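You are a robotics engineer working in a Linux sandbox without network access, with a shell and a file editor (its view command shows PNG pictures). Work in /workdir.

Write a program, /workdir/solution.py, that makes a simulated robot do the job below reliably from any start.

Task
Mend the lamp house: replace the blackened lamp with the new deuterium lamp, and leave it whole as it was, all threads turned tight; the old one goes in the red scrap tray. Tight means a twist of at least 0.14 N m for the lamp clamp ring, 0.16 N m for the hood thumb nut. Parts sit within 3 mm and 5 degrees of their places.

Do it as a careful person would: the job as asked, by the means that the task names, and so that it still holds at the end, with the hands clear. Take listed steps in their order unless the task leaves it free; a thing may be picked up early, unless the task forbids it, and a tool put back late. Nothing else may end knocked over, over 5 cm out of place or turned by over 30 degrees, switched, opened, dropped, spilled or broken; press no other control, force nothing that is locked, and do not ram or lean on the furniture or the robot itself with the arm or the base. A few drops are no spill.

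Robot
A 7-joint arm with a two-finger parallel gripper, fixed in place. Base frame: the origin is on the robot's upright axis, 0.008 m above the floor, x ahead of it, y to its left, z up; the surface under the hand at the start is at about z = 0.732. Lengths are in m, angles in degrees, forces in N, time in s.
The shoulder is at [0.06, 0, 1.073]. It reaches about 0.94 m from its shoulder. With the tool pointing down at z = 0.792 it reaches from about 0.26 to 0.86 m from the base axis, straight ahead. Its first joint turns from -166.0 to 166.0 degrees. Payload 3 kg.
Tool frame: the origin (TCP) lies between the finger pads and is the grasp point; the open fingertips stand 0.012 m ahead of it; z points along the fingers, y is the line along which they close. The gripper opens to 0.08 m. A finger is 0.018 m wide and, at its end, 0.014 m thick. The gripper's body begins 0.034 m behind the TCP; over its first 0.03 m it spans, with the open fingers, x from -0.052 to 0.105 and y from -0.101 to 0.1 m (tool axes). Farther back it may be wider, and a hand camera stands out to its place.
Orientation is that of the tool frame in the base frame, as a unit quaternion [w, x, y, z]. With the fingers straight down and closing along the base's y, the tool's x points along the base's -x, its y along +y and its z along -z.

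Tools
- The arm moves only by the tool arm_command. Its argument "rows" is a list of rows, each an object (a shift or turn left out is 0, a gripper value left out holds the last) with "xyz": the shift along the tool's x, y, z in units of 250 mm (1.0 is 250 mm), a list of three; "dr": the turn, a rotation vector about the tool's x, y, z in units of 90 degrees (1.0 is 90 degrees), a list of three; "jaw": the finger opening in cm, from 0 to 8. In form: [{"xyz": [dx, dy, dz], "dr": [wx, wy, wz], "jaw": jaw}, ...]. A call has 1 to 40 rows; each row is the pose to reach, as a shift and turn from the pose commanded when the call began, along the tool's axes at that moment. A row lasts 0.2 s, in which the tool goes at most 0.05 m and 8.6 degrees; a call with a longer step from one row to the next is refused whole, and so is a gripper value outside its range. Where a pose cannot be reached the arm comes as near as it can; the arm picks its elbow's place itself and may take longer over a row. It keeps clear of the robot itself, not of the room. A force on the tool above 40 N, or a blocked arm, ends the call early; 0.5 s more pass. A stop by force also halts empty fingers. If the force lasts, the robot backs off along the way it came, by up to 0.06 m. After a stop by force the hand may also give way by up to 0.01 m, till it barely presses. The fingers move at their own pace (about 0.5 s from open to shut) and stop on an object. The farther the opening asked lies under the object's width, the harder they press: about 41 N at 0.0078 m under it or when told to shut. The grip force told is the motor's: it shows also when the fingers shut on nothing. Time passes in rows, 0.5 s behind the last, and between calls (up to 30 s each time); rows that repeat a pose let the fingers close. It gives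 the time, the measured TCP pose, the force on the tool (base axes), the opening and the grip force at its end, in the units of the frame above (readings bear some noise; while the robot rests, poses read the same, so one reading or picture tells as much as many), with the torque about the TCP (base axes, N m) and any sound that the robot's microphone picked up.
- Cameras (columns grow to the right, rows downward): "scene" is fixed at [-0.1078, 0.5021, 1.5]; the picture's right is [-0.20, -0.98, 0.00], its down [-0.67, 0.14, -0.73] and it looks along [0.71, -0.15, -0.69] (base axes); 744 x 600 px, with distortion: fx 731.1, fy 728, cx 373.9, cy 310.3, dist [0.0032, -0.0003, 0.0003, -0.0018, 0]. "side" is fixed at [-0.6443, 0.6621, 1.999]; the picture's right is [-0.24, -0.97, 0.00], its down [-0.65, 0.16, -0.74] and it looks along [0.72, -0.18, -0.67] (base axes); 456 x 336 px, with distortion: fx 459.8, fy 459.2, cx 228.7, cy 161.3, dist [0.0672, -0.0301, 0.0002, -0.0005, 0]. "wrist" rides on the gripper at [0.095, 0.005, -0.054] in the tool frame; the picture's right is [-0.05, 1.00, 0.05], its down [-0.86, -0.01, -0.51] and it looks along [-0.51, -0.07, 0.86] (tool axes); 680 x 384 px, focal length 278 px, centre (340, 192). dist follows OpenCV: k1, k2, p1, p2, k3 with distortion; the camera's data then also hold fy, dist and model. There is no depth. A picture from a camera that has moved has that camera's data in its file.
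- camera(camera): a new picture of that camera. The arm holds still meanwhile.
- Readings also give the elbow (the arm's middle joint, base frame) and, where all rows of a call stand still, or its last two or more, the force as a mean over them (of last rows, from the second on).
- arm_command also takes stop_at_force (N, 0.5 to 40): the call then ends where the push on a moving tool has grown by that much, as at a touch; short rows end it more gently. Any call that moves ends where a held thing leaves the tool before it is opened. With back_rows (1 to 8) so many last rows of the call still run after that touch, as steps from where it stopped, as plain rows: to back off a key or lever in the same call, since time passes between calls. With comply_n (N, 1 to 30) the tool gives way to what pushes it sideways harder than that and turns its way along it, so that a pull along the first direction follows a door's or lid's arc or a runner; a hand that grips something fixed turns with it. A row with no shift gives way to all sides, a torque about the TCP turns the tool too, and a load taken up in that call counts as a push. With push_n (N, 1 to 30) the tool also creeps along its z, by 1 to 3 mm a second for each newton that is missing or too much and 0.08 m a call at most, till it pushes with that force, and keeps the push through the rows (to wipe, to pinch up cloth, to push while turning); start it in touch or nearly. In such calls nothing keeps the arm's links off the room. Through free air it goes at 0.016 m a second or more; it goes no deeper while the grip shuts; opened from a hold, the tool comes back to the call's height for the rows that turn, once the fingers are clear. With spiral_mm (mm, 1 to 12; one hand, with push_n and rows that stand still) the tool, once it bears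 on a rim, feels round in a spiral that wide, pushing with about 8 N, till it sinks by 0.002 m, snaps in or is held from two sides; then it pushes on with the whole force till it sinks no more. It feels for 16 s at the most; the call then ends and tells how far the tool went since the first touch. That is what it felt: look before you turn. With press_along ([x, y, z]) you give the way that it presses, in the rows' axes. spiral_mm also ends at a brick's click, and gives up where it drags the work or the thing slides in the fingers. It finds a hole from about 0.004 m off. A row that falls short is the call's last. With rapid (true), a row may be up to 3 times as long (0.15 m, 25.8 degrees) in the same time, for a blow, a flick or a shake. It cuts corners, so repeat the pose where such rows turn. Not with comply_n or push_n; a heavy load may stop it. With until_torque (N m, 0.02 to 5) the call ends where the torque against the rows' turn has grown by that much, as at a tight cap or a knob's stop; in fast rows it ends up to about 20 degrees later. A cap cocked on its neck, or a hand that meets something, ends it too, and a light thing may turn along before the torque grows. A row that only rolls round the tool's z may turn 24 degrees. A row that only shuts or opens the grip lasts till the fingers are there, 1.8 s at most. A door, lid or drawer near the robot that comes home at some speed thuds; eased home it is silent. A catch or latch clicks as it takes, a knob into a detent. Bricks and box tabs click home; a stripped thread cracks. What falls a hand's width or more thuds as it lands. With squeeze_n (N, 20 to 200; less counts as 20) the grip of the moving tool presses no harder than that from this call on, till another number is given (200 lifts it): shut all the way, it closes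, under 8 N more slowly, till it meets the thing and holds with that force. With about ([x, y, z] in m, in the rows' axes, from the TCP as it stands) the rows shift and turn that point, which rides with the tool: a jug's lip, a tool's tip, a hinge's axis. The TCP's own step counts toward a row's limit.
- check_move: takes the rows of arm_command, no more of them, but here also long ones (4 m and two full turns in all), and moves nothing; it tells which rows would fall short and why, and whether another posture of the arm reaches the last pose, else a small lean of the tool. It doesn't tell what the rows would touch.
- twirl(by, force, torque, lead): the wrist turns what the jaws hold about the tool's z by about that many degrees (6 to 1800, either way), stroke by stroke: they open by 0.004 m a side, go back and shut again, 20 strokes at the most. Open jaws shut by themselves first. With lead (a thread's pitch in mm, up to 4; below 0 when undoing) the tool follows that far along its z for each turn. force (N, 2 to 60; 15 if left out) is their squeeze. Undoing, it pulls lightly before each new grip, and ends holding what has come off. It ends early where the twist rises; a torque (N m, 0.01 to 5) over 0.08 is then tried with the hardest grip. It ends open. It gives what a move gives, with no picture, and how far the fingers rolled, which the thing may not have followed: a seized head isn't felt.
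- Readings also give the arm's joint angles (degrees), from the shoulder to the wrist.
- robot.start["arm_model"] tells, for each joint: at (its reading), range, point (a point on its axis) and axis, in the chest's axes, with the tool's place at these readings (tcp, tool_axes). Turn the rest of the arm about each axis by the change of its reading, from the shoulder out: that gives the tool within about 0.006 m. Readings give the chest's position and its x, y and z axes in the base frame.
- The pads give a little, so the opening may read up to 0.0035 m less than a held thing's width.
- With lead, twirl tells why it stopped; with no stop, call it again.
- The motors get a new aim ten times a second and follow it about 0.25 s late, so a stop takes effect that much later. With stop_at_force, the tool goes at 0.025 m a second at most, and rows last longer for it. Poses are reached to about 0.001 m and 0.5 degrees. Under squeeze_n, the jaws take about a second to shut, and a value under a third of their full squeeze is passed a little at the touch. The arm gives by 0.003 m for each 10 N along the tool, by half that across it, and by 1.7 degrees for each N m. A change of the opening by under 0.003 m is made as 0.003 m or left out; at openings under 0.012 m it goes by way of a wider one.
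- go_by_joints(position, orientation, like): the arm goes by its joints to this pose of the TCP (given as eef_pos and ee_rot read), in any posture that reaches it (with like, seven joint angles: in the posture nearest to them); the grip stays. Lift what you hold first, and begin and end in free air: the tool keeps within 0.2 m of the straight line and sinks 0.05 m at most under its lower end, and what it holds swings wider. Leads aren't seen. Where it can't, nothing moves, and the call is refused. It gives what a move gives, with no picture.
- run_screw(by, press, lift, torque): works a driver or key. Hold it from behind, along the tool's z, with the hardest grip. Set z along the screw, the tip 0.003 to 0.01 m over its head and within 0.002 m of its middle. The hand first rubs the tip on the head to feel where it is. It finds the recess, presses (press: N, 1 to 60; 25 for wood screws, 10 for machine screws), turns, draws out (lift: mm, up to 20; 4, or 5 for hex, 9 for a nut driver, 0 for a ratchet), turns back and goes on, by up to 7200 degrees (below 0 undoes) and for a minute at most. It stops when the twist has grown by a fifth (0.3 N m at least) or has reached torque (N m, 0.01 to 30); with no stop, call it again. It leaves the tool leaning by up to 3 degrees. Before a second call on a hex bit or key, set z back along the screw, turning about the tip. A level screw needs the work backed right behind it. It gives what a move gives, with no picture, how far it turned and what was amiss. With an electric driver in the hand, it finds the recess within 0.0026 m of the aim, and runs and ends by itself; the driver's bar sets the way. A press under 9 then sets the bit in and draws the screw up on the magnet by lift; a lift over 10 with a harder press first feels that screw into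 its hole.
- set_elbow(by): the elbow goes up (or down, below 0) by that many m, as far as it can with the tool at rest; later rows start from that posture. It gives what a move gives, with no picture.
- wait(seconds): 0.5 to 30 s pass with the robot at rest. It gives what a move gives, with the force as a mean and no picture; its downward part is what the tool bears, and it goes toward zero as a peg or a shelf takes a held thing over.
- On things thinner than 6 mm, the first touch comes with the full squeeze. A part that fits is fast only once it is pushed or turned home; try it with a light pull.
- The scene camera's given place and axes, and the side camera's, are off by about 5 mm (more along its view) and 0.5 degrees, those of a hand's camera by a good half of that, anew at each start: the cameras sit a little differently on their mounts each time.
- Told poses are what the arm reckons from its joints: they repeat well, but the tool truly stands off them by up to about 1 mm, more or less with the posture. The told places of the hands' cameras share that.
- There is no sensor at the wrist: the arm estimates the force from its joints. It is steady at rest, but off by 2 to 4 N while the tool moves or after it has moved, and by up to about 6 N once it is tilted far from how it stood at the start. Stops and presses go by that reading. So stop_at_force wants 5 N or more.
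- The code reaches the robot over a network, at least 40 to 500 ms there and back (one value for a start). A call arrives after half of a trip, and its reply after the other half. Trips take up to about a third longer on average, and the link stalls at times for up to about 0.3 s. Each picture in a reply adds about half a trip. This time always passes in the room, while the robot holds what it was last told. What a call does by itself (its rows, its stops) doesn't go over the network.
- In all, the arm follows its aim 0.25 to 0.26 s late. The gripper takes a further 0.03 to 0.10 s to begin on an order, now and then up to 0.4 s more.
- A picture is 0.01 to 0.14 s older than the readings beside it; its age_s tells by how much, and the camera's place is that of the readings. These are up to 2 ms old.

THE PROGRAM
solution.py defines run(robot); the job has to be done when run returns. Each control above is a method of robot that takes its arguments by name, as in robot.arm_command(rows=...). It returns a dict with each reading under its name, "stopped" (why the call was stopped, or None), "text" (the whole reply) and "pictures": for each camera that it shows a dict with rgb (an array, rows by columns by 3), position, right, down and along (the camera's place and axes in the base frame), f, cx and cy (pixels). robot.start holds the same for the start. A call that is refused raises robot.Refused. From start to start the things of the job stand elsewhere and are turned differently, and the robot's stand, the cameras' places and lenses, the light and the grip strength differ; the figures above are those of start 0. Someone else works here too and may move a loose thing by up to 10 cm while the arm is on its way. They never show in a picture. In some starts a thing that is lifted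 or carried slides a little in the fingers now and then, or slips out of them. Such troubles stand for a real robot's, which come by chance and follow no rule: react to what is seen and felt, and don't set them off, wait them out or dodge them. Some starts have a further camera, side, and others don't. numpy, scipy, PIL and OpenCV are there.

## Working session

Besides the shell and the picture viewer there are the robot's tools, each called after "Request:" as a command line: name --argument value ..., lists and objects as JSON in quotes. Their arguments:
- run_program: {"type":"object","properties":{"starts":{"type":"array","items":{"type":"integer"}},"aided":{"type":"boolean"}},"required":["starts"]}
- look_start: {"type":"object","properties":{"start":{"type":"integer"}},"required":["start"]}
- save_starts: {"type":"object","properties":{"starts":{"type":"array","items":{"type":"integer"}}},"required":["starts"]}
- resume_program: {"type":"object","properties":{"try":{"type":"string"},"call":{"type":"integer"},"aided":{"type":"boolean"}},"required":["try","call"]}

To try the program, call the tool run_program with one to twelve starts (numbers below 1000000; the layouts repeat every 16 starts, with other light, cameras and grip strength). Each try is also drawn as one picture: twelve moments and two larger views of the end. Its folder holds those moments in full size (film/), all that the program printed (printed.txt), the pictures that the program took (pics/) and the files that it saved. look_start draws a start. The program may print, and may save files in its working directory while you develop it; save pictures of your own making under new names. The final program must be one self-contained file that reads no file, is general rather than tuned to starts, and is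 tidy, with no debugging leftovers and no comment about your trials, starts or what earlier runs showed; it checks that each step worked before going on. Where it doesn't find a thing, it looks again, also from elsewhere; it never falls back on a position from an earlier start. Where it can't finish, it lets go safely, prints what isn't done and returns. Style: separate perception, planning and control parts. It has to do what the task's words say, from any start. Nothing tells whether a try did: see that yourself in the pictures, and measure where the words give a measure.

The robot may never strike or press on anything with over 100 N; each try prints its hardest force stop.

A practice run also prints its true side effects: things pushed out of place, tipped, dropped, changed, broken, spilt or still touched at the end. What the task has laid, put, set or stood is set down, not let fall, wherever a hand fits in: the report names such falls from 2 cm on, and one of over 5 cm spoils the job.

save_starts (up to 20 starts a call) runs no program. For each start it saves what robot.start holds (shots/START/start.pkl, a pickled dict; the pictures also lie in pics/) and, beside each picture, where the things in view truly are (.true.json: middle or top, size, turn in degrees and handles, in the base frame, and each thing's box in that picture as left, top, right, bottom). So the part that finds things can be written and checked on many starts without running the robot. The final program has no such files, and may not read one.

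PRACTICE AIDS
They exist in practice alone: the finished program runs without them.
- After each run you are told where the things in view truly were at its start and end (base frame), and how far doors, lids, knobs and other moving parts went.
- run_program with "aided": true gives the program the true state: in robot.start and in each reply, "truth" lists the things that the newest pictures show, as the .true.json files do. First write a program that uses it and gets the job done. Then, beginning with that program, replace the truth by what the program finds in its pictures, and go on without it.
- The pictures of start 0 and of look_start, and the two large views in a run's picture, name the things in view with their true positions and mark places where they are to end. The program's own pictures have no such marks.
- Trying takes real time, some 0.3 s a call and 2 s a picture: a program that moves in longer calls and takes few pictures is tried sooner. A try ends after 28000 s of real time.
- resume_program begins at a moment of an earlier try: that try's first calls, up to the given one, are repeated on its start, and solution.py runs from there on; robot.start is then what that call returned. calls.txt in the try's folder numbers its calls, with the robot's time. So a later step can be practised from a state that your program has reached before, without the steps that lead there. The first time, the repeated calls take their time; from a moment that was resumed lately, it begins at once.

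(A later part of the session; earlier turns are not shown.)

```bash
cd /workdir && cat dev/p3_search.py
```

```text
def best_fit(views, guesses, freedom, others, **options):
    """Fit each guess; the best match, and the thing that has it."""
    fits = []
    for guess in guesses:
        thing = guess.at(guess.pose)
        fit(views, [thing], [freedom], others, **options)
        fits.append((np.mean([match(view, thing, others) for view in views]), thing))
    return max(fits, key=lambda find: find[0], default=(0.0, None))


def lattice(half, step):
    """Level shifts on a square grid."""
    ticks = np.arange(-int(half / step), int(half / step) + 1) * step
    return np.array([(x, y, 0.0) for x in ticks for y in ticks])


def scan(view, thing, half, reach, hidden=None, others=None):
    """Slide the thing over a level square: its best score there, and the thing at that place."""
    edges = view.edges(thing, others)
    if len(edges.points) < 8:
        return 0.0, thing
    some = np.linspace(0, len(edges.points) - 1, min(len(edges.points), 90)).astype(int)
    normals, weights = edges.normals[some], edges.weights[some]
    bins = np.round(np.arctan2(normals[:, 1], normals[:, 0]) / np.pi * View.BINS).astype(int) % View.BINS
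    shifts = lattice(half, max(1.5 * reach * view.pixel_size(thing.middle), half / 16))
    pixels = np.round(view.project(edges.points[some] + shifts[:, None])).astype(int)
    x, y = np.moveaxis(np.clip(pixels, 0, view.size - 1), -1, 0)
    seen = weights * (view.shows(pixels) if hidden is None else view.shows(pixels) & ~hidden[y, x])
    scores = np.sum(view.responses(reach)[bins, y, x] * seen, 1) / np.maximum(seen.sum(1), 0.6 * weights.sum())
    return scores.max(), thing.at(thing.pose.shifted(shifts[scores.argmax()]))


def search(view, thing, places, cell, hidden=None, count=8):
    """The likeliest postures of the thing in the squares round these places, grouped by where they are."""
    finds = []
    for place, guess in itertools.product(places, thing.postures(np.zeros(3))):
        guess = guess.at(guess.pose.shifted(place))
        reach = int(np.clip(0.1 * thing.radius / view.pixel_size(guess.middle), 1, 3))
        finds.append(scan(view, guess, 0.6 * cell, reach, hidden))
    groups = []
    for _, found in sorted(finds, key=lambda find: -find[0])[:20 * count]:
        group = next((group for group in groups if length(group[0].middle - found.middle) < 0.025), None)
        if group is None:
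            groups.append([found])
        elif len(group) < 5:
            group.append(found)
    return groups[:count]


def outreach(point):
    return length((point - SHOULDER)[:2])


def busy_places(view, mask, level, height, cell):
    """The middles of the squares of a level surface over which the mask shows something."""
    pixels = np.argwhere(mask)[::2, ::-1]
    if not len(pixels):
        return []
    cells, counts = np.unique(np.round(view.on_plane(pixels, level + height)[:, :2] / cell), axis=0, return_counts=True)
    places = [at_height(middle, level) for middle in cells[counts > 5] * cell]
    return [place for place in places if 0.22 < outreach(place) < 1.0]


def patches(view, mask, thing, level):
    """The patches of the mask that are neither too small nor too large to be the thing."""
    _, labels, stats, middles = cv2.connectedComponentsWithStats(grown(mask, 1).astype(np.uint8))
    sizes = stats[:, 2:4].max(1) * [view.pixel_size(point) for point in view.on_plane(middles, level)]
    across = np.hypot(2 * thing.radius, thing.height)
    return mask & ((0.25 * across < sizes) & (sizes < 2 * across + 0.05))[labels]


def clutter(view, thing, hidden):
    """How much there is round the thing's outline that nothing explains, from 0 to 1."""
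    band = view.cover([thing], 9) & ~view.cover([thing], 3) & ~hidden
    return min(1.0, 2 * np.sum(view.sharp & band) / (band.sum() + 1))


def is_other_lamp(view, thing):
    """Whether a lamp's glass shows blackened where it should be clear, or the other way round."""
    if thing.shape not in (OLD_LAMP, NEW_LAMP):
        return False
    shown = ~view.cover([view.hand])
    masks = view.cover([Thing("bulb", BULB, thing.pose)], 0), view.cover([thing], 8) & ~view.cover([thing])
    if min(np.sum(mask & shown) for mask in masks) < 10:
        return False
    glass, beside = (np.median(view.smooth[mask & shown], axis=0) + 1 for mask in masks)
    browner = (glass[0] - glass[2]) / glass.mean() - (beside[0] - beside[2]) / beside.mean() > 0.25
    return (glass.mean() / beside.mean() < (1.2 if browner else 0.65)) != (thing.shape is OLD_LAMP)


class Sight:
    """What is known of the room, kept up to date from pictures."""

    def __init__(self, robot, arm):
        self.robot, self.arm = robot, arm
        self.mounts = {"wrist": np.zeros(6), "scene": np.zeros(6)}
        self.tool_from_camera = View(robot.start["pictures"]["wrist"]).told.inverse() @ arm.pose
        self.level = TABLE_ABOUT
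        self.table = np.zeros((0, 3))
        self.things = {}
        self.lost = {}
        self.grip = None

    def picture(self, camera="wrist"):
        view = View(self.robot.camera(camera=camera)["pictures"][camera]).mount(self.mounts[camera])
        if camera == "wrist":
            view.hand = fingers_at(view.told @ self.tool_from_camera, self.arm.gap)
        else:
            view.hand = hand_at(self.arm.pose, self.arm.gap)
        return view

    # What is where

    def note(self, thing):
        self.lost.pop(thing.name, None)
        self.things[thing.name] = thing

    def lose(self, thing):
        self.things.pop(thing.name, None)
        self.lost[thing.name] = thing

    def others(self, thing):
        """Everything that may hide this thing."""
        carried = [self.arm.load] if self.arm.held else []
        return [other for other in [*self.things.values(), *carried] if other.name != thing.name]

    def seated(self, name):
        """The part as it sits in the house."""
        base = self.things["base"]
        return Thing(name, PARTS[name].shape, base.pose @ Pose(np.multiply(PARTS[name].seat, base.scale)), base.scale)

    def in_house(self, thing):
        """Whether this is a part at its seat, or somewhere on its thread."""
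        if thing.name not in PARTS:
            return False
        off = thing.pose.p - self.seated(thing.name).pose.p
        return length(off[:2]) < 0.003 and thing.pose.tilt < 6 and off[2] < (0.01 if PARTS[thing.name].thread else 0.003)

    def in_tray(self, thing):
        return np.all(np.abs(self.things["tray"].nominal(thing.middle)) < TRAY.bounds[1] + (-0.008, -0.008, 0.012))

    def is_aside(self, thing):
        """Whether the thing is on the table, well away from the house."""
        return thing.bottom < self.level + 0.002 and self.things["base"].distance(thing.cloud).min() > 0.08

    # The house and the room

    def find_house(self, view):
        """Note the closed house and its leaflet where this picture shows them; whether it shows the house."""
        house = Thing("base", CLOSED_HOUSE, Pose())
        places = busy_places(view, ~view.dark & (grown(view.dark, 25) > 0), self.level, house.height / 2, 0.12)
        guesses = itertools.chain(*search(view, house, places, 0.12, count=4))
        score, house = best_fit([view], guesses, LEVEL, (), reaches=(7, 6, 5, 4, 3, 2), scale=0.03)
        if score < 0.7:
            return False
        facing = house.pose.R[:, 1] @ (house.pose.p - SHOULDER) > 0
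        self.level = house.pose.p[2]
        self.note(house if facing else house.at(house.pose @ Pose(R=turn("z", 180))))
        self.find_leaflet(view)
        return True

    def find_leaflet(self, view):
        """Look for the leaflet that stands behind the house."""
        house = [thing for thing in self.things.values() if thing.name != "leaflet"]
        behind = self.things["base"].pose @ Pose((0, 0.18, 0))
        guesses = [Thing("leaflet", LEAFLET, behind @ Pose(R=turn("z", yaw) @ turn("x", -LEAFLET_LEAN)), size)
                   for yaw in range(-45, 46, 5) for size in np.arange(0.8, 1.11, 0.05)]
        hidden = view.cover([*house, view.hand])
        finds = sorted((scan(view, guess, 0.15, 4, hidden) for guess in guesses), key=lambda find: -find[0])
        score, leaflet = best_fit([view], [thing for _, thing in finds[:8]], SLIDING, house,
                                  reaches=(10, 8, 6, 4, 3, 2), scale=0.05)
        if score > SEEN:
            self.note(leaflet)

    def measure_house(self, views):
        """Fit the closed house and the hand camera's mounting to views from all round; how well they match."""
        guess = scan(views[0], self.things["base"], 0.04, 3)[1]
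        _, house = best_fit(views[:1], [guess], LEVEL, (), reaches=(8, 6, 5, 4, 3, 2))
        self.mounts["wrist"] = fit(views, [house], [LEVEL], reaches=(16, 14, 12, 10, 8, 6, 4, 3, 2), scale=0.02,
                                   mount=self.mounts["wrist"])
        self.level = house.pose.p[2]
        self.note(house)
        return np.mean([match(view, house, ()) for view in views])

    def measure_parts(self, views, level, hood_top):
        """Fit the outer parts and the camera's mounting, given the heights of the table and the hood."""
        mount = self.mounts["wrist"] + np.append(views[0].pose.R.T @ UP * (level - self.level), np.zeros(3))
        for thing in self.things.values():
            thing.pose = thing.pose.shifted((level - self.level) * UP)
        self.level = self.table[:, 2] = level
        self.note(Thing("base", BASE, self.things["base"].pose, (hood_top - level) / HOOD_TOP))
        outside = [self.things["base"], *map(self.seated, ("hood", "left nut", "right nut"))]
        self.mounts["wrist"] = fit(views, outside, [SLIDING, SLIDING, LEVEL, LEVEL], reaches=(8, 6, 5, 4, 3, 2, 2),
                                   mount=mount)
        base, hood, left, right = outside
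        base.pose = Pose(at_height((left.pose.p + right.pose.p) / 2, level),
                         turn("z", heading(right.pose.p - left.pose.p)))
        for part in [hood, left, right, *map(self.seated, ("heat shield", "clamp ring", "old lamp"))]:
            self.note(part)

    def align_scene(self, view):
        """Correct the fixed camera's place by the house."""
        house = self.things["base"]
        score, shown = best_fit([view], [scan(view, house, 0.04, 3)[1]], SLIDING, ())
        if score > 0.7:
            self.mounts["scene"][:3] += view.pose.R.T @ (house.pose.p - shown.pose.p)
            view.mount(self.mounts["scene"])

    def take_stock(self, overview, views):
        """Note what the fixed camera shows round the house, and how far the table goes."""
        self.align_scene(overview)
        self.find_leaflet(overview)
        house = self.things["base"]
        for name, shape in (("tray", TRAY), ("holder", HOLDER), ("new lamp", NEW_LAMP)):
            thing = Thing(name, shape, house.pose, house.scale)
            if finds := self.finds(overview, thing):
                self.note(finds[0][1])
            elif name != "holder":
                self.lose(thing)
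        self.map_table([overview, *views])

    def map_table(self, views):
        """Keep the points round the house at which some picture shows the table."""
        points = self.things["base"].pose.p + lattice(0.6, 0.02)
        bare = np.zeros(len(points), bool)
        for view in views:
            pixels = np.round(view.project(points)).astype(int)
            shown = view.shows(pixels)
            bare[shown] |= (view.dark | view.cover(self.things.values(), 8))[pixels[shown, 1], pixels[shown, 0]]
        self.table = points[bare]

    # Loose things

    def finds(self, view, thing, near=None, on=None):
        """Where this picture may show the thing, on the table or `on` another: scores and things, the best first."""
        others = self.others(thing)
        level = on.pose.p[2] + SURFACES[on.name] * on.scale if on else self.level
        hidden = view.cover([view.hand, *(other for other in others if other is not on)])
        if on:
            hidden |= view.lines([on])
        clue = (view.coloured(thing.shape.colour) if thing.shape.colour else view.sharp) & (grown(hidden, 3) == 0)
        cell = max(0.04, 1.2 * thing.radius)
        places = busy_places(view, patches(view, clue, thing, level), level, thing.height / 3, cell)
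        places = [place for place in places
                  if (near is None or length((place - near)[:2]) < cell + 0.02)
                  and (on.distance([place])[0] < cell if on else self.on_table(view, place))]
        finds = []
        for group in search(view, thing, places, cell, hidden, count=5):
            score, found = best_fit([view], group, SLIDING, others, reaches=(4, 3, 2, 2),
                                    scale=0.0 if thing.name in PARTS else 0.03)
            if not on or on.distance([at_height(found.middle, level)])[0] < 0.007:
                finds.append((score * (1 - clutter(view, found, hidden)), found))
        return sorted((find for find in finds if find[0] > 0.45), key=lambda find: -find[0])

    @staticmethod
    def on_table(view, place):
        """Whether the picture shows the dark table top round this place."""
        pixels = np.clip(np.round(view.project(place + lattice(0.06, 0.02))).astype(int), 0, view.size - 1)
        return view.dark[pixels[:, 1], pixels[:, 0]].mean() > 0.1

    def track(self, view, thing, freedom=SLIDING):
        """The thing as this picture shows it near its known place, or None."""
        others = self.others(thing)
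        score, found = best_fit([view], [thing, scan(view, thing, 0.02, 2, others=others)[1]], freedom, others)
        return found if score > SEEN else None

    def spot(self, view, thing):
        """The loose thing, if this picture shows it at or near its known place."""
        found = self.track(view, thing)
        if found and clutter(view, found, view.cover([view.hand, *self.others(thing)])) < 0.5:
            return found
        return None

    def refresh(self, view):
        """Note where the loose things in plain view are, should they have been moved."""
        for thing in list(self.things.values()):
            if thing.name in ("base", "leaflet") or self.in_house(thing) or view.pixel_size(thing.middle) > 0.0012:
                continue
            others = self.others(thing)
            if view.edges(thing, others).share > 0.7 and match(view, thing, others) < SEEN:
                found = self.spot(view, thing) or next((t for score, t in self.finds(view, thing) if score > 0.65), None)
                if found:
                    self.note(found)

    def check(self, view, name):
        """Note where the picture shows this thing; if it doesn't, the thing is lost."""
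        thing = self.things[name]
        if name == "base" or self.in_house(thing):
            if not self.follow_house(view):
                raise Moved("the lamp house is not seen in its place")
            if name == "base":
                return
            score, found = self.on_seat([view], name)
            found = self.things[name] if score > 0.45 else None
        else:
            found = self.spot(view, thing)
        self.note(found) if found else self.lose(thing)

    def on_seat(self, views, name):
        """The match and the place of a part that is in the house, or anywhere on its thread."""
        part = self.seated(name)
        guesses = [part.at(part.pose.shifted(rise * UP)) for rise in ((0, 0.003, 0.006) if PARTS[name].thread else (0,))]
        return best_fit(views, guesses, ON_AXIS, self.others(part))

    def follow_house(self, view, afar=False):
        """Keep the house and all that sits in it where the picture shows it; whether it does."""
        hood = self.things.get("hood")
        body = hood if hood and self.in_house(hood) else self.things["base"]
        house = [thing for thing in self.things.values() if thing.name == "base" or self.in_house(thing)]
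        loose = [thing for thing in self.others(body) if thing not in house]
        guesses = [body.at(body.pose @ Pose(R=turn("z", yaw))) for yaw in (range(-40, 41, 8) if afar else (0,))]
        guesses = [body, *(scan(view, guess, 0.13 if afar else 0.02, 4 if afar else 2,
                                others=None if afar else self.others(body))[1] for guess in guesses)]
        fits = []
        for guess in guesses:
            motion = guess.pose @ body.pose.inverse()
            moved = [thing.at(motion @ thing.pose) for thing in house]
            fits.append(best_fit([view], [guess], SLIDING, loose + moved, reaches=(8, 6) * afar + (5, 4, 3, 2, 2)))
        score, found = max(fits, key=lambda find: find[0])
        if score < (0.7 if afar else 0.5):
            return False
        if np.abs(found.cloud - body.cloud).max() < 0.002 or match(view, body, self.others(body)) > score - 0.15:
            trust = min(3 * (score - 0.7), 3 * (view.edges(body, self.others(body)).share - 0.25))
            found.pose = part_way(body.pose, found.pose, np.clip(trust, 0, 0.7))
        motion = found.pose @ body.pose.inverse()
        for thing in house:
            self.note(thing.at(motion @ thing.pose))
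        return True

    def guesses(self, view, thing):
        """Where to look closer for a lost thing: in its seat, on the table, and on what stands there."""
        if thing.name in PARTS and length((thing.middle - self.seated(thing.name).middle)[:2]) < 0.03:
            score, found = self.on_seat([view], thing.name)
            if score > SEEN:
                yield found
        for on in [None, *(other for other in self.others(thing) if other.name in SURFACES)]:
            yield from [found for _, found in self.finds(view, thing, on=on)[:2]]

    def identify(self, views, guess):
        """The thing as these close views show it near the guessed place, or None."""
        others = self.others(guess)
        guesses = [guess, *(found for view in views for _, found in self.finds(view, guess, near=guess.middle)[:3])]
        score, found = best_fit(views, guesses, SLIDING, others)
        if score < 0.7:
            score, found = best_fit(views, guesses, LOOSE, others, reaches=(9, 7, 5, 4, 3, 2, 2))
        return found if score > SEEN and not all(is_other_lamp(view, found) for view in views) else None

    # The part in the hand

    def learn_grip(self, view):
        """Keep how the held part looks before it is lifted."""
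        tool, held = view.hand.pose, self.arm.held
        score, shown = best_fit([view], [held.at(tool @ held.pose)], ALONG_FINGERS, self.others(held), axes=tool.R)
        self.grip = score, tool.inverse() @ shown.pose

    def follow_grip(self, view):
        """If the held part has slid in the fingers, note how it lies now; whether it has."""
        tool, held, (clear, before) = view.hand.pose, self.arm.held, self.grip
        others = self.others(held)
        still = match(view, held.at(tool @ before), others)
        if still > 0.75 * clear:
            return False

        def best(slides, freedom):
            guesses = [held.at(tool @ Pose((x, 0, z), turn("y", angle)) @ before) for x, z, angle in slides]
            return best_fit([view], guesses, freedom, others, axes=tool.R, reaches=(7, 5, 3, 2, 2))

        straight = best([(0, z, 0) for z in np.arange(-0.003, 0.022, 0.003)], ALONG_FINGERS)
        askew = best(itertools.product((-0.004, 0, 0.004), (0, 0.004), (-10, 0, 10)), BETWEEN_FINGERS)
        score, found = askew if askew[0] > straight[0] + 0.2 and straight[0] < 0.75 * clear else straight
        if score < max(SEEN, still + 0.15):
            return False
        self.grip = score, tool.inverse() @ found.pose
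        self.arm.held = held.at(self.grip[1] @ before.inverse() @ held.pose)
        return True
```

```bash
cd /workdir && cat dev/p4_plan.py
```

```text
# =============================================================================
# Planning
# =============================================================================

DOWN = np.diag([-1.0, 1.0, -1.0])
SPINS = (-90, 195)
UPPER_ARM, FOREARM, FOREARM_CRANK = 0.3266, 0.3928, 12.1
WRIST_OFFSET, TOOL_LENGTH, FINGERTIP = 0.088, 0.207, 0.012
KNUCKLE = Shape([Cylinder(0.065, -0.06, 0.06)], grain=0.05)
MARGINS = {"base": 0.0025, "leaflet": 0.015, "holder": 0.005, "tray": 0.003, "old lamp": 0.0015, "new lamp": 0.0015}
FREE = 0.015
STROKE_PLAY = 0.009

Leeway = namedtuple("Leeway", "height spins")


def azimuth(point):
    return heading(point - SHOULDER)


def tool_pose(point, spin, tilt=0.0):
    """The tool pointing down: spun against the way from the shoulder, and tilted about its closing line."""
    return Pose(point, turn("z", azimuth(point) + spin) @ DOWN @ turn("y", tilt))


def spin_for(point, closing):
    """The spin at which the fingers close along this direction."""
    return wrap(heading(closing) - 90 - azimuth(point) - np.mean(SPINS)) + np.mean(SPINS)


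def spin_of(tool):
    return spin_for(tool.p, tool.R[:, 1])


def tilt_of(tool):
    return heading((-tool.R[2, 2], tool.R[2, 0]))


def lean_of(held):
    """The tilt of the tool at which the held thing is upright; 0 if no tilt makes it so."""
    x, y, z = held.pose.R[:, 2]
    return heading((-z, x)) if abs(y) < 0.7 else 0.0


def to_polar(tool):
    return np.array([azimuth(tool.p), outreach(tool.p), tool.p[2], spin_of(tool), tilt_of(tool)])


def from_polar(bearing, out, z, spin, tilt):
    return tool_pose(at_height(SHOULDER + turn("z", bearing)[:, 0] * out, z), spin, tilt)


def knuckle(tool):
    """Where the wrist's middle joint lies, beside the tool's axis."""
    wrist = tool.p - TOOL_LENGTH * tool.R[:, 2]
    inward = -turn("z", azimuth(tool.p))[:, 0]
    return wrist + WRIST_OFFSET * unit(inward - (inward @ tool.R[:, 2]) * tool.R[:, 2])


def wrist_allows(tool):
    """Whether the wrist can take the pose with the elbow up, within its range and without flipping over."""
    joint = knuckle(tool)
    span = length(joint - SHOULDER)
    opening = np.degrees(np.arccos(np.clip((FOREARM ** 2 + span ** 2 - UPPER_ARM ** 2) / (2 * FOREARM * span), -1, 1)))
    pitch = heading((outreach(joint), SHOULDER[2] - joint[2])) + opening + FOREARM_CRANK
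    _, sideways, upward = tool.R[:, 2] @ turn("z", azimuth(joint)) @ turn("y", pitch)
    roll = spin_of(tool) + heading((-upward, sideways))
    return 0.4 * abs(sideways) - upward > 0.05 and SPINS[0] - 15 < roll < SPINS[1] + 8


def slack(tool):
    """How much farther the arm could stretch."""
    return UPPER_ARM + FOREARM - length(knuckle(tool) - SHOULDER)


def in_reach(tool, spare):
    """Whether the arm can take the pose with so much slack to spare."""
    return (SPINS[0] - 1 < spin_of(tool) < SPINS[1] + 1 and outreach(tool.p) > 0.24
            and slack(tool) > spare and wrist_allows(tool))


def drawn_in(tool):
    """The pose, drawn toward the shoulder where it is at the end of the arm's reach."""
    return tool.shifted(unit(SHOULDER - knuckle(tool)) * max(0, 0.003 - slack(tool)))


def way_out(tool):
    """The direction in which an empty hand leaves a grasp: between upward and backward."""
    return unit(UP - tool.R[:, 2])


def width_of(thing, tool):
    """The thing's width between the finger pads."""
    points = tool.local(thing.cloud)
    beside = np.maximum(np.abs(points[:, 0]) - 0.009, np.abs(points[:, 2]) - 0.01)
    return np.ptp(points[beside < max(0, beside.min() + 0.002), 1])


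def opening_for(thing, tool):
    return min(0.08, width_of(thing, tool) + 0.014)


def gripped(thing, tool):
    """The thing in the tool frame, once the pads have squared it and drawn it to their middle."""
    pose = tool.inverse() @ thing.pose
    line = max(pose.R.T, key=lambda axis: abs(axis[1])) if thing.shape.boxy else pose.R[:, 2]
    held = thing.at(Pose(R=swing(line, line * ((0, 1, 0) if abs(line[1]) > 0.7 else (1, 0, 1)))) @ pose)
    return held.at(held.pose.shifted((0, -held.middle[1], 0)))


def is_fit_to_place(held):
    """Whether the part lies in the hand as it must to go to its place."""
    if PARTS[held.name].thread:
        return held.pose.tilt > 177 and length(held.pose.p[:2]) < 0.0015
    return held.pose.tilt > (100 if held.shape in (OLD_LAMP, NEW_LAMP) else 172)


class Planner:
    """Chooses poses and paths at which the hand and its load are clear of what is known.

    It shuns the tool poses in `failed`.
    """

    def __init__(self, sight, arm):
        self.sight, self.arm = sight, arm
        self.failed = []

    def clearance(self, tool, gap, held=None, dip=0.0):
        """The room that is left round the hand and its load. The fingertips may `dip` below the table's top."""
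        hand = hand_at(tool, gap)
        bodies = [Thing("knuckle", KNUCKLE, Pose(knuckle(tool))), *([held.at(tool @ held.pose)] if held else [])]
        lowest = np.min(hand.cloud[:, 2] + dip * (hand.shape.cloud[:, 2] > 0))
        free = min(lowest, *(body.bottom for body in bodies)) - self.sight.level - 0.002
        for thing in self.sight.things.values():
            cloud = thing.cloud
            for body in (hand, *bodies):
                low, high = body.shape.bounds
                local = body.nominal(cloud)
                near = cloud[np.all((local > low - 0.04) & (local < high + 0.04), axis=1)]
                if len(near):
                    free = min(free, body.distance(near).min() - MARGINS.get(thing.name, 0.001))
        return free

    def lifted(self, tool, gap, most):
        """The pose raised just enough to be clear, or None."""
        rise = 0.0
        while rise <= most:
            free = self.clearance(tool.shifted(rise * UP), gap)
            if free >= 0:
                return tool.shifted(rise * UP)
            rise += 0.0002 - free
        return None

    def hover(self, tool, gap, held=None, least=0.02):
        """The nearest pose over this one from which the hand can travel."""
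        way = UP if held else way_out(tool)
        for rise in np.arange(least, 0.35, 0.005):
            if self.clearance(tool.shifted(rise * way), gap, held) >= FREE:
                break
        return tool.shifted(rise * way)

    def waypoint(self, bearing, out, z, spin, tilt):
        """The polar pose, straightened, drawn in and raised until the arm can pass through it."""
        while True:
            tool = from_polar(bearing, out, z, spin, tilt)
            if abs(tilt) > 1 and not wrist_allows(tool):
                tilt *= 0.75
            elif slack(tool) < 0.006 and out > 0.4:
                out -= 0.01 - slack(tool)
            elif (free := self.clearance(tool, self.arm.gap, self.arm.held)) < FREE:
                z += FREE - free + 0.008
            else:
                return bearing, out, z, spin, tilt

    def route(self, goal):
        """A path round the arm's axis and over whatever is in the way: low with a load, high without."""
        start, end = to_polar(self.arm.aim), to_polar(goal)
        distance, turning = length((goal.p - self.arm.aim.p)[:2]), np.abs(end - start)[[0, 3, 4]].sum()
        stations = np.linspace(start, end, int(max(distance / 0.02, turning / 8)) + 2)
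        low, high = sorted((start[2], end[2]))
        stations[1:-1, 2] = low if self.arm.held else high + min(0.025, 0.2 * distance)
        count = np.arange(len(stations))
        for _ in range(2):
            stations[:, 2] = np.max(stations[:, 2] - 0.015 * np.abs(count - count[:, None]), axis=1)
            for station in stations[1:-1]:
                station[:] = self.waypoint(*station)
        return [from_polar(*station) for station in stations[1:-1]] + [goal]

    def effort(self, tool):
        """How unwelcome a pose is, in degrees of tilt."""
        return (abs(tilt_of(tool)) + 0.02 * abs(spin_of(tool) - spin_of(self.arm.aim))
                + 3000 * max(0, 0.012 - slack(tool)) + 40 * sum(is_near(tool, old, 0.02, 18) for old in self.failed))

    def elbow_room(self, tool, gap, thing):
        """How far the hand stays from the thing's neighbours, up to 2 cm."""
        hand = hand_at(tool, gap)
        cloud = np.vstack([other.cloud for other in self.sight.things.values() if other.name != thing.name])
        cloud = cloud[(cloud[:, 2] > hand.bottom) & (np.linalg.norm(cloud - tool.p, axis=1) < 0.17)]
        return hand.distance(cloud).min(initial=0.02)

    def leeway(self, part):
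        """How low the hand can go round the part on its thread, and through which spins it can turn there."""
        point = self.sight.seated(part.name).pose.p + PARTS[part.name].grip * part.scale * UP
        gap, spins = 2 * part.radius + STROKE_PLAY, np.arange(*SPINS, 2)
        tools = (self.lifted(tool_pose(point, spin), gap, 0.008) for spin in spins[::8])
        point[2] = min((tool.p[2] for tool in tools if tool), default=point[2]) + 0.0003
        runs = itertools.groupby(spins, key=lambda spin: self.clearance(tool_pose(point, spin), gap) >= 0)
        window = max((list(run) for clear, run in runs if clear), key=lambda run: min(len(run), 15) + len(run) // 30,
                     default=[])
        if len(window) < 6:
            raise Mishap(f"there is no room to turn the {part.name}")
        return Leeway(point[2], (window[0], window[-1]))

    # Taking

    def closings(self, thing):
        """The lines along which the fingers can close on the part, in groups: the better ones first."""
        axis = thing.pose.R[:, 2]
        if thing.shape.boxy:
            return [[next(line for line in thing.pose.R.T[1::-1] if abs(line[2]) < 0.75)]]
        if abs(axis[2]) > 0.95:
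            return [[turn("z", self.sight.things["base"].pose.yaw + yaw)[:, 0] for yaw in range(0, 180, 15)]]
        return [[np.cross(UP, axis)], [axis]]

    def grasps(self, thing):
        """The tool poses that take the part, those nearest to its axis first."""
        part, axis = PARTS[thing.name], thing.pose.R[:, 2]
        grip = part.grip if axis[2] > 0.9 else min(part.grip, part.shape.height - 0.002)
        grip_point = thing.pose.apply(UP * thing.scale * (part.shape.height - grip if axis[2] < -0.9 else grip))
        for closings in self.closings(thing):
            point = thing.middle if closings[0] @ axis > 0.9 else grip_point
            tools = [tool_pose(point, spin_for(point, side * closing), tilt)
                     for closing in closings for side in (-1, 1) for tilt in range(-30, 61, 5)]
            tools = [tool for tool in tools if in_reach(tool, -0.008)]
            tools.sort(key=lambda tool: 2 * angle_between(-tool.R[:, 2], axis) + self.effort(tool))
            for _, alike in itertools.groupby(tools, key=lambda tool: round(tilt_of(tool))):
                rated = []
                for tool in alike:
                    gap = opening_for(thing, tool)
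                    if clear := self.lifted(drawn_in(tool), gap, 0.006):
                        rated.append((self.effort(tool) - 500 * self.elbow_room(clear, gap, thing), clear))
                yield from (tool for _, tool in sorted(rated, key=lambda pair: pair[0]))

    def grasp(self, thing, target=None):
        """A grasp with which the part can be put at the target, else the best there is, else None."""
        if PARTS[thing.name].thread and self.sight.in_house(thing):
            leeway = self.leeway(thing)
            height = max(leeway.height, thing.pose.p[2] + PARTS[thing.name].grip * thing.scale)
            return tool_pose(at_height(thing.pose.p, height), np.mean(leeway.spins))
        first = None
        for tool in self.grasps(thing):
            first = first or tool
            held = gripped(thing, tool)
            if target is None or self.placing(held, target):
                return tool
            if not is_fit_to_place(held):
                break
        return first

    # Putting

    def can_put(self, tool, held):
        return in_reach(tool, 0.003) and self.clearance(tool, opening_for(held, Pose()), dip=0.006) >= 0

    def placing(self, held, target):
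        """The tool pose that brings the held part to the target (a round part at any turn), or None."""
        if not is_fit_to_place(held):
            return None
        if PARTS[held.name].thread:
            tool = tool_pose(target.p, self.leeway(held).spins[1] - 2)
            return tool.shifted(-tool.R @ held.pose.p)
        gap, yaws = opening_for(held, Pose()), (0,) if held.shape.period else range(0, 360, 10)
        tools = (target @ Pose(R=turn("z", yaw)) @ held.pose.inverse() for yaw in yaws)
        return min((tool for tool in tools if self.can_put(tool, held)),
                   key=lambda tool: self.effort(tool) - 500 * self.elbow_room(tool, gap, held), default=None)

    def spots(self, radius, berth=0.08):
        """A few free places on the table, well apart: first the near ones with this berth round them."""
        table = self.sight.table
        clouds = [(thing.cloud[::5, :2], thing.top - self.sight.level) for thing in self.sight.things.values()]
        rated = []
        for spot in table[::3]:
            if 0.42 < outreach(spot) < 0.70 and all(length((spot - old.p)[:2]) > 0.07 for old in self.failed):
                inland = np.sum(np.linalg.norm(table - spot, axis=1) < 0.13) / (np.pi * 6.5 ** 2)
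                room = [(np.linalg.norm(cloud - spot[:2], axis=1).min() - radius, top) for cloud, top in clouds]
                if inland > 0.75 and min(room)[0] > 0.035:
                    crowding = sum(max(0, berth + 0.03 * (top > 0.04) - free) for free, top in room)
                    rated.append((length((spot - self.arm.pose.p)[:2]) + 4 * crowding + max(0, 0.97 - inland), spot))
        spots = []
        for _, spot in sorted(rated, key=lambda pair: pair[0]):
            if len(spots) < 5 and all(length(spot - other) > 0.07 for other in spots):
                spots.append(spot.copy())
        return spots

    def parking(self, held):
        """The tool pose that sets the held part on the table: upright if it can, else on its side. Or None.

        A boxy part is left where the hand can take it either way round.
        """
        lean = lean_of(held)
        spots = self.spots(held.radius, 0.16 if abs(lean) > 30 else 0.08)
        spins = [spin for spin in range(*SPINS, 15) if not held.shape.boxy or abs(spin - np.mean(SPINS)) > 45]
        for rest, spot, off in itertools.product((0, 90, 180), spots, np.linspace(0, PARTS[held.name].settles, 6)):
            tilt = lean - np.sign(lean) * (rest + off)
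            liked = 90 if rest else spin_of(self.arm.aim)
            for spin in sorted(spins, key=lambda spin: abs(spin - liked)) if abs(tilt) < 62 else ():
                tool = held.resting(tool_pose(spot, spin, tilt).R @ held.pose.R, spot).pose @ held.pose.inverse()
                if slack(tool) > 0.02 and self.can_put(tool, held):
                    return tool
        return None

    # Looking

    def viewpoint(self, point, height, spin):
        """A pose from which the hand camera looks at the point."""
        tool = from_polar(azimuth(point), np.clip(outreach(point), 0.36, 0.76), self.sight.level + height, spin, 0)
        return self.hover(tool, 0.08, self.arm.held, least=0)

    def lookouts(self, near):
        """Poses that overlook the table, beginning over this point."""
        yield self.viewpoint(near, 0.25, 90)
        for bearing, out, spin in ((0, 0.45, 0), (25, 0.7, 180), (-25, 0.7, 180), (-45, 0.5, 90), (45, 0.5, 90)):
            bearing = np.clip(azimuth(near) + bearing, -40, 120)
            yield self.viewpoint(SHOULDER + turn("z", bearing)[:, 0] * out, 0.33, spin)
```

```bash
cd /workdir && cat dev/p5_control.py
```

```text
# =============================================================================
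# Control
# =============================================================================

RESOLUTION = 0.0001
TOUCH, PULL = 6, 14
SNUG = 0.3


def between(start, goal, step, angle=8.0):
    """Poses on the straight way to the goal, no farther apart than the step and the angle."""
    n = int(max(length(goal.p - start.p) / step, turn_between(start, goal) / angle)) + 1
    return [part_way(start, goal, i / n) for i in range(1, n + 1)]


class Arm:
    """The arm and its gripper: `pose` as measured, `aim` as commanded, and the part `held`, in the tool frame."""

    def __init__(self, robot):
        self.robot = robot
        self.held = None
        self.read(robot.start)
        self.aim = self.pose

    def read(self, reply):
        self.pose = Pose(reply["eef_pos"], Rotation.from_quat(np.roll(reply["ee_rot"], -1)).as_matrix())
        self.gap, self.twist, self.joints = reply["finger_gap"], reply["moment"][2], reply["joint angles"]
        self.gripping, self.stopped = reply["grip_force"] > 5, reply.get("stopped") or ""

    @property
    def load(self):
        return self.held.at(self.pose @ self.held.pose)

    @property
    def spin_range(self):
        """The spins that the last joint allows in this posture."""
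        low, high = self.robot.start["arm_model"]["range"][6]
        return spin_of(self.pose) + self.joints[6] - np.array([high - 5, low + 5])

    def send(self, steps, **options):
        """Go through these tool poses; a number among them is an opening for the fingers."""
        rows, goal, spin, gap = [], self.aim, np.zeros(3), self.gap
        for step in steps:
            if isinstance(step, Pose):
                goal = Pose(self.aim.p + np.round((step.p - self.aim.p) / RESOLUTION) * RESOLUTION, step.R)
                short = to_rotvec(self.aim.R.T @ step.R)
                spin = min(short, short * (1 - 360 / max(length(short), 1e-6)), key=lambda way: length(way - spin))
            rows.append({"xyz": list(self.aim.local(goal.p) / 0.25), "dr": list(spin / 90)})
            if not isinstance(step, Pose):
                rows[-1]["jaw"] = 100 * step
        self.read(self.robot.arm_command(rows=rows, **options))
        arrived = not self.stopped and is_near(self.pose, goal, 0.007, 3)
        self.aim = goal if arrived else self.aim_at_stop(goal, spin) if "row's line" in self.stopped else self.pose
        if self.held and (self.gap < gap - 0.005 or "held thing left" in self.stopped):
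            part, self.held = self.load, None
            raise Slip(part)
        if not arrived and "asked" not in self.stopped:
            raise Mishap("the arm was stopped" if self.stopped else "the arm fell short of its pose")

    def aim_at_stop(self, goal, spin):
        """The pose on the way to the goal that is as far along as the tool got."""
        shift, axis = goal.p - self.aim.p, spin / (length(spin) + 1e-6)
        return Pose(self.aim.p + shift * (shift @ (self.pose.p - self.aim.p)) / (shift @ shift + 1e-12),
                    self.aim.R @ from_rotvec(axis * (axis @ to_rotvec(self.aim.R.T @ self.pose.R))))

    def raise_elbow(self):
        """Bring the elbow back up where it has swung aside."""
        if abs(self.joints[2]) > 25:
            self.read(self.robot.set_elbow(by=0.3))

    def follow(self, path):
        """Travel through free air."""
        step, angle = (0.03, 8) if self.held else (0.045, 18)
        fine = [pose for a, b in zip([self.aim, *path], path) for pose in between(a, b, step / 4, angle / 4)]
        poses = [self.aim]
        for pose, following in zip(fine, fine[1:]):
            if not is_near(poses[-1], following, step, angle):
                poses.append(pose)
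        poses = poses[1:] + [path[-1]] * 2
        for first in range(0, len(poses), 40):
            self.send(poses[first:first + 40], rapid=not self.held)
        self.raise_elbow()
        self.aim = part_way(self.aim, self.pose, 0.15 if length(self.pose.p - self.aim.p) < 0.0015 else 0.7)

    def ease(self, goal, step=0.004, force=TOUCH, expected=None):
        """Go there gently, and tell whether something is in the way. An unexpected touch is tried twice."""
        for _ in range(6):
            before = self.pose.p
            poses = between(self.aim, goal, step, 2)
            self.send(poses[:40], stop_at_force=force)
            if not self.stopped and len(poses) <= 40:
                return False
            if self.stopped and (length(self.pose.p - before) < 0.001
                                 or expected and length(self.pose.p - expected.p) < 0.002):
                break
        return True

    def land(self, goal, depth=0.012):
        """Lower the tool until it bears on something; how far over the goal that was."""
        if self.aim.p[2] - goal.p[2] < 0.012 or not self.ease(goal.shifted(0.006 * UP), 0.003):
            self.ease(goal.shifted(-depth * UP), 0.0015, expected=goal)
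        return self.pose.p[2] - goal.p[2]

    def move(self, goal):
        self.send([*between(self.aim, goal, 0.01), goal])

    def shift(self, by):
        self.move(self.aim.shifted(by))

    def open(self, gap):
        self.held = None
        self.send([gap])

    def shut(self, squeeze):
        self.send([0.0, self.aim], squeeze_n=squeeze)


class Strokes:
    """Turns the part between the fingers on its upright thread, stroke by stroke, within the hand's leeway."""

    def __init__(self, arm, part, leeway):
        self.arm, self.name, self.thread, self.width = arm, part.name, PARTS[part.name].thread, arm.gap
        self.lowest, self.low, self.high = leeway.height, *np.clip(leeway.spins, *arm.spin_range)
        self.foot = at_height(arm.aim.p, part.pose.p[2])
        self.grip = PARTS[part.name].grip * part.scale

    def climb(self, degrees):
        return degrees / 360 * self.thread.pitch

    def pose(self, spin, turned=0.0):
        """The tool at this spin, at the height that the thread has when it is turned on by so much."""
        return tool_pose(at_height(self.foot, max(self.lowest, self.foot[2] + self.climb(turned) + self.grip)), spin)

    def arc(self, end, step, follow=False):
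        """Poses from this spin to another. With `follow`, they climb with the thread."""
        start = spin_of(self.arm.aim)
        spins = np.linspace(start, end, int(abs(end - start) / step) + 2)[1:]
        return [self.pose(spin, (spin - start) * follow) for spin in spins]

    def centre(self):
        """Make sure of the grip, and follow the axis to which it draws the hand."""
        arm, closing = self.arm, self.arm.aim.R[:, 1]
        if abs(arm.gap - self.width) > 0.004:
            raise Mishap(f"the fingers have lost the {self.name} on its thread")
        self.foot += 0.5 * ((arm.pose.p - arm.aim.p) @ closing) * closing

    def regrip(self, spin):
        way = self.arc(spin, 23)
        self.arm.send([self.pose(spin_of(self.arm.aim)), self.width + STROKE_PLAY, *way, way[-1], 0.0], rapid=True)
        self.centre()

    def turn_to(self, spin, step, **options):
        """Turn the part; by how much that was."""
        start = spin_of(self.arm.aim)
        self.arm.send(self.arc(spin, step, follow=True), rapid=step > 8, **options)
        turned = spin_of(self.arm.aim) - start
        self.foot[2] += self.climb(turned)
        if abs(turned) > 20:
            self.centre()
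        return abs(turned)

    def comes_off(self):
        """Pull lightly, and tell whether the part came along."""
        before = self.arm.pose.p[2]
        self.arm.move(Pose(at_height(self.arm.aim.p, before + 0.004), self.arm.aim.R))
        return self.arm.pose.p[2] - before > 0.0022

    def undo(self):
        """Turn the part until it comes off; the height of its foot then."""
        for _ in range(int(LONGEST_THREAD / self.climb(self.high - self.low))):
            self.regrip(self.low)
            self.turn_to(self.high, 23)
            below = self.arm.aim.p[2] - self.foot[2]
            if self.comes_off():
                self.centre()
                return self.arm.pose.p[2] - below
        raise Mishap(f"the {self.name} does not come undone")

    def catches(self):
        """Give the part its first turns, pressed lightly on the thread; whether that then holds it."""
        self.grip = self.arm.aim.p[2] - self.foot[2] - 0.0007
        for stroke in range(1 + int(180 / (self.high - self.low))):
            if stroke:
                self.regrip(self.high)
            self.turn_to(self.low, 12)
            if not self.comes_off():
                return True
        self.arm.send([pose.shifted(0.004 * UP) for pose in self.arc(self.high, 23)], rapid=True)
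        return False

    def proves_tight(self):
        """Let go with the arm at rest: the drop in the twist is what the part bore. If it was too little, hold again."""
        twist = self.arm.twist
        self.arm.send([self.width + STROKE_PLAY])
        if twist - self.arm.twist > self.thread.tight + 0.05:
            return True
        self.arm.send([0.0])
        return False

    def tighten(self):
        """Run the part down, in small steps once it feels snug, until it proves tight; the height of its foot then."""
        top, steps, idle = self.foot[2], 0, []
        while self.foot[2] > top - LONGEST_THREAD:
            spin = spin_of(self.arm.aim)
            if spin < self.low + 3 or not idle:
                self.regrip(self.high)
                idle.append(self.arm.twist)
            elif steps:
                self.turn_to(spin - 3, 4)
                steps -= 1
                if self.arm.twist - np.median(idle) > self.thread.tight + 0.06:
                    if self.proves_tight():
                        return self.foot[2]
                    steps += 2
            else:
                self.turn_to(self.low, 8, until_torque=SNUG)
                if self.arm.stopped or self.arm.twist - np.median(idle) > SNUG:
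                    steps = 7
                else:
                    idle.append(self.arm.twist)
        raise Mishap(f"the {self.name} does not come tight")
```

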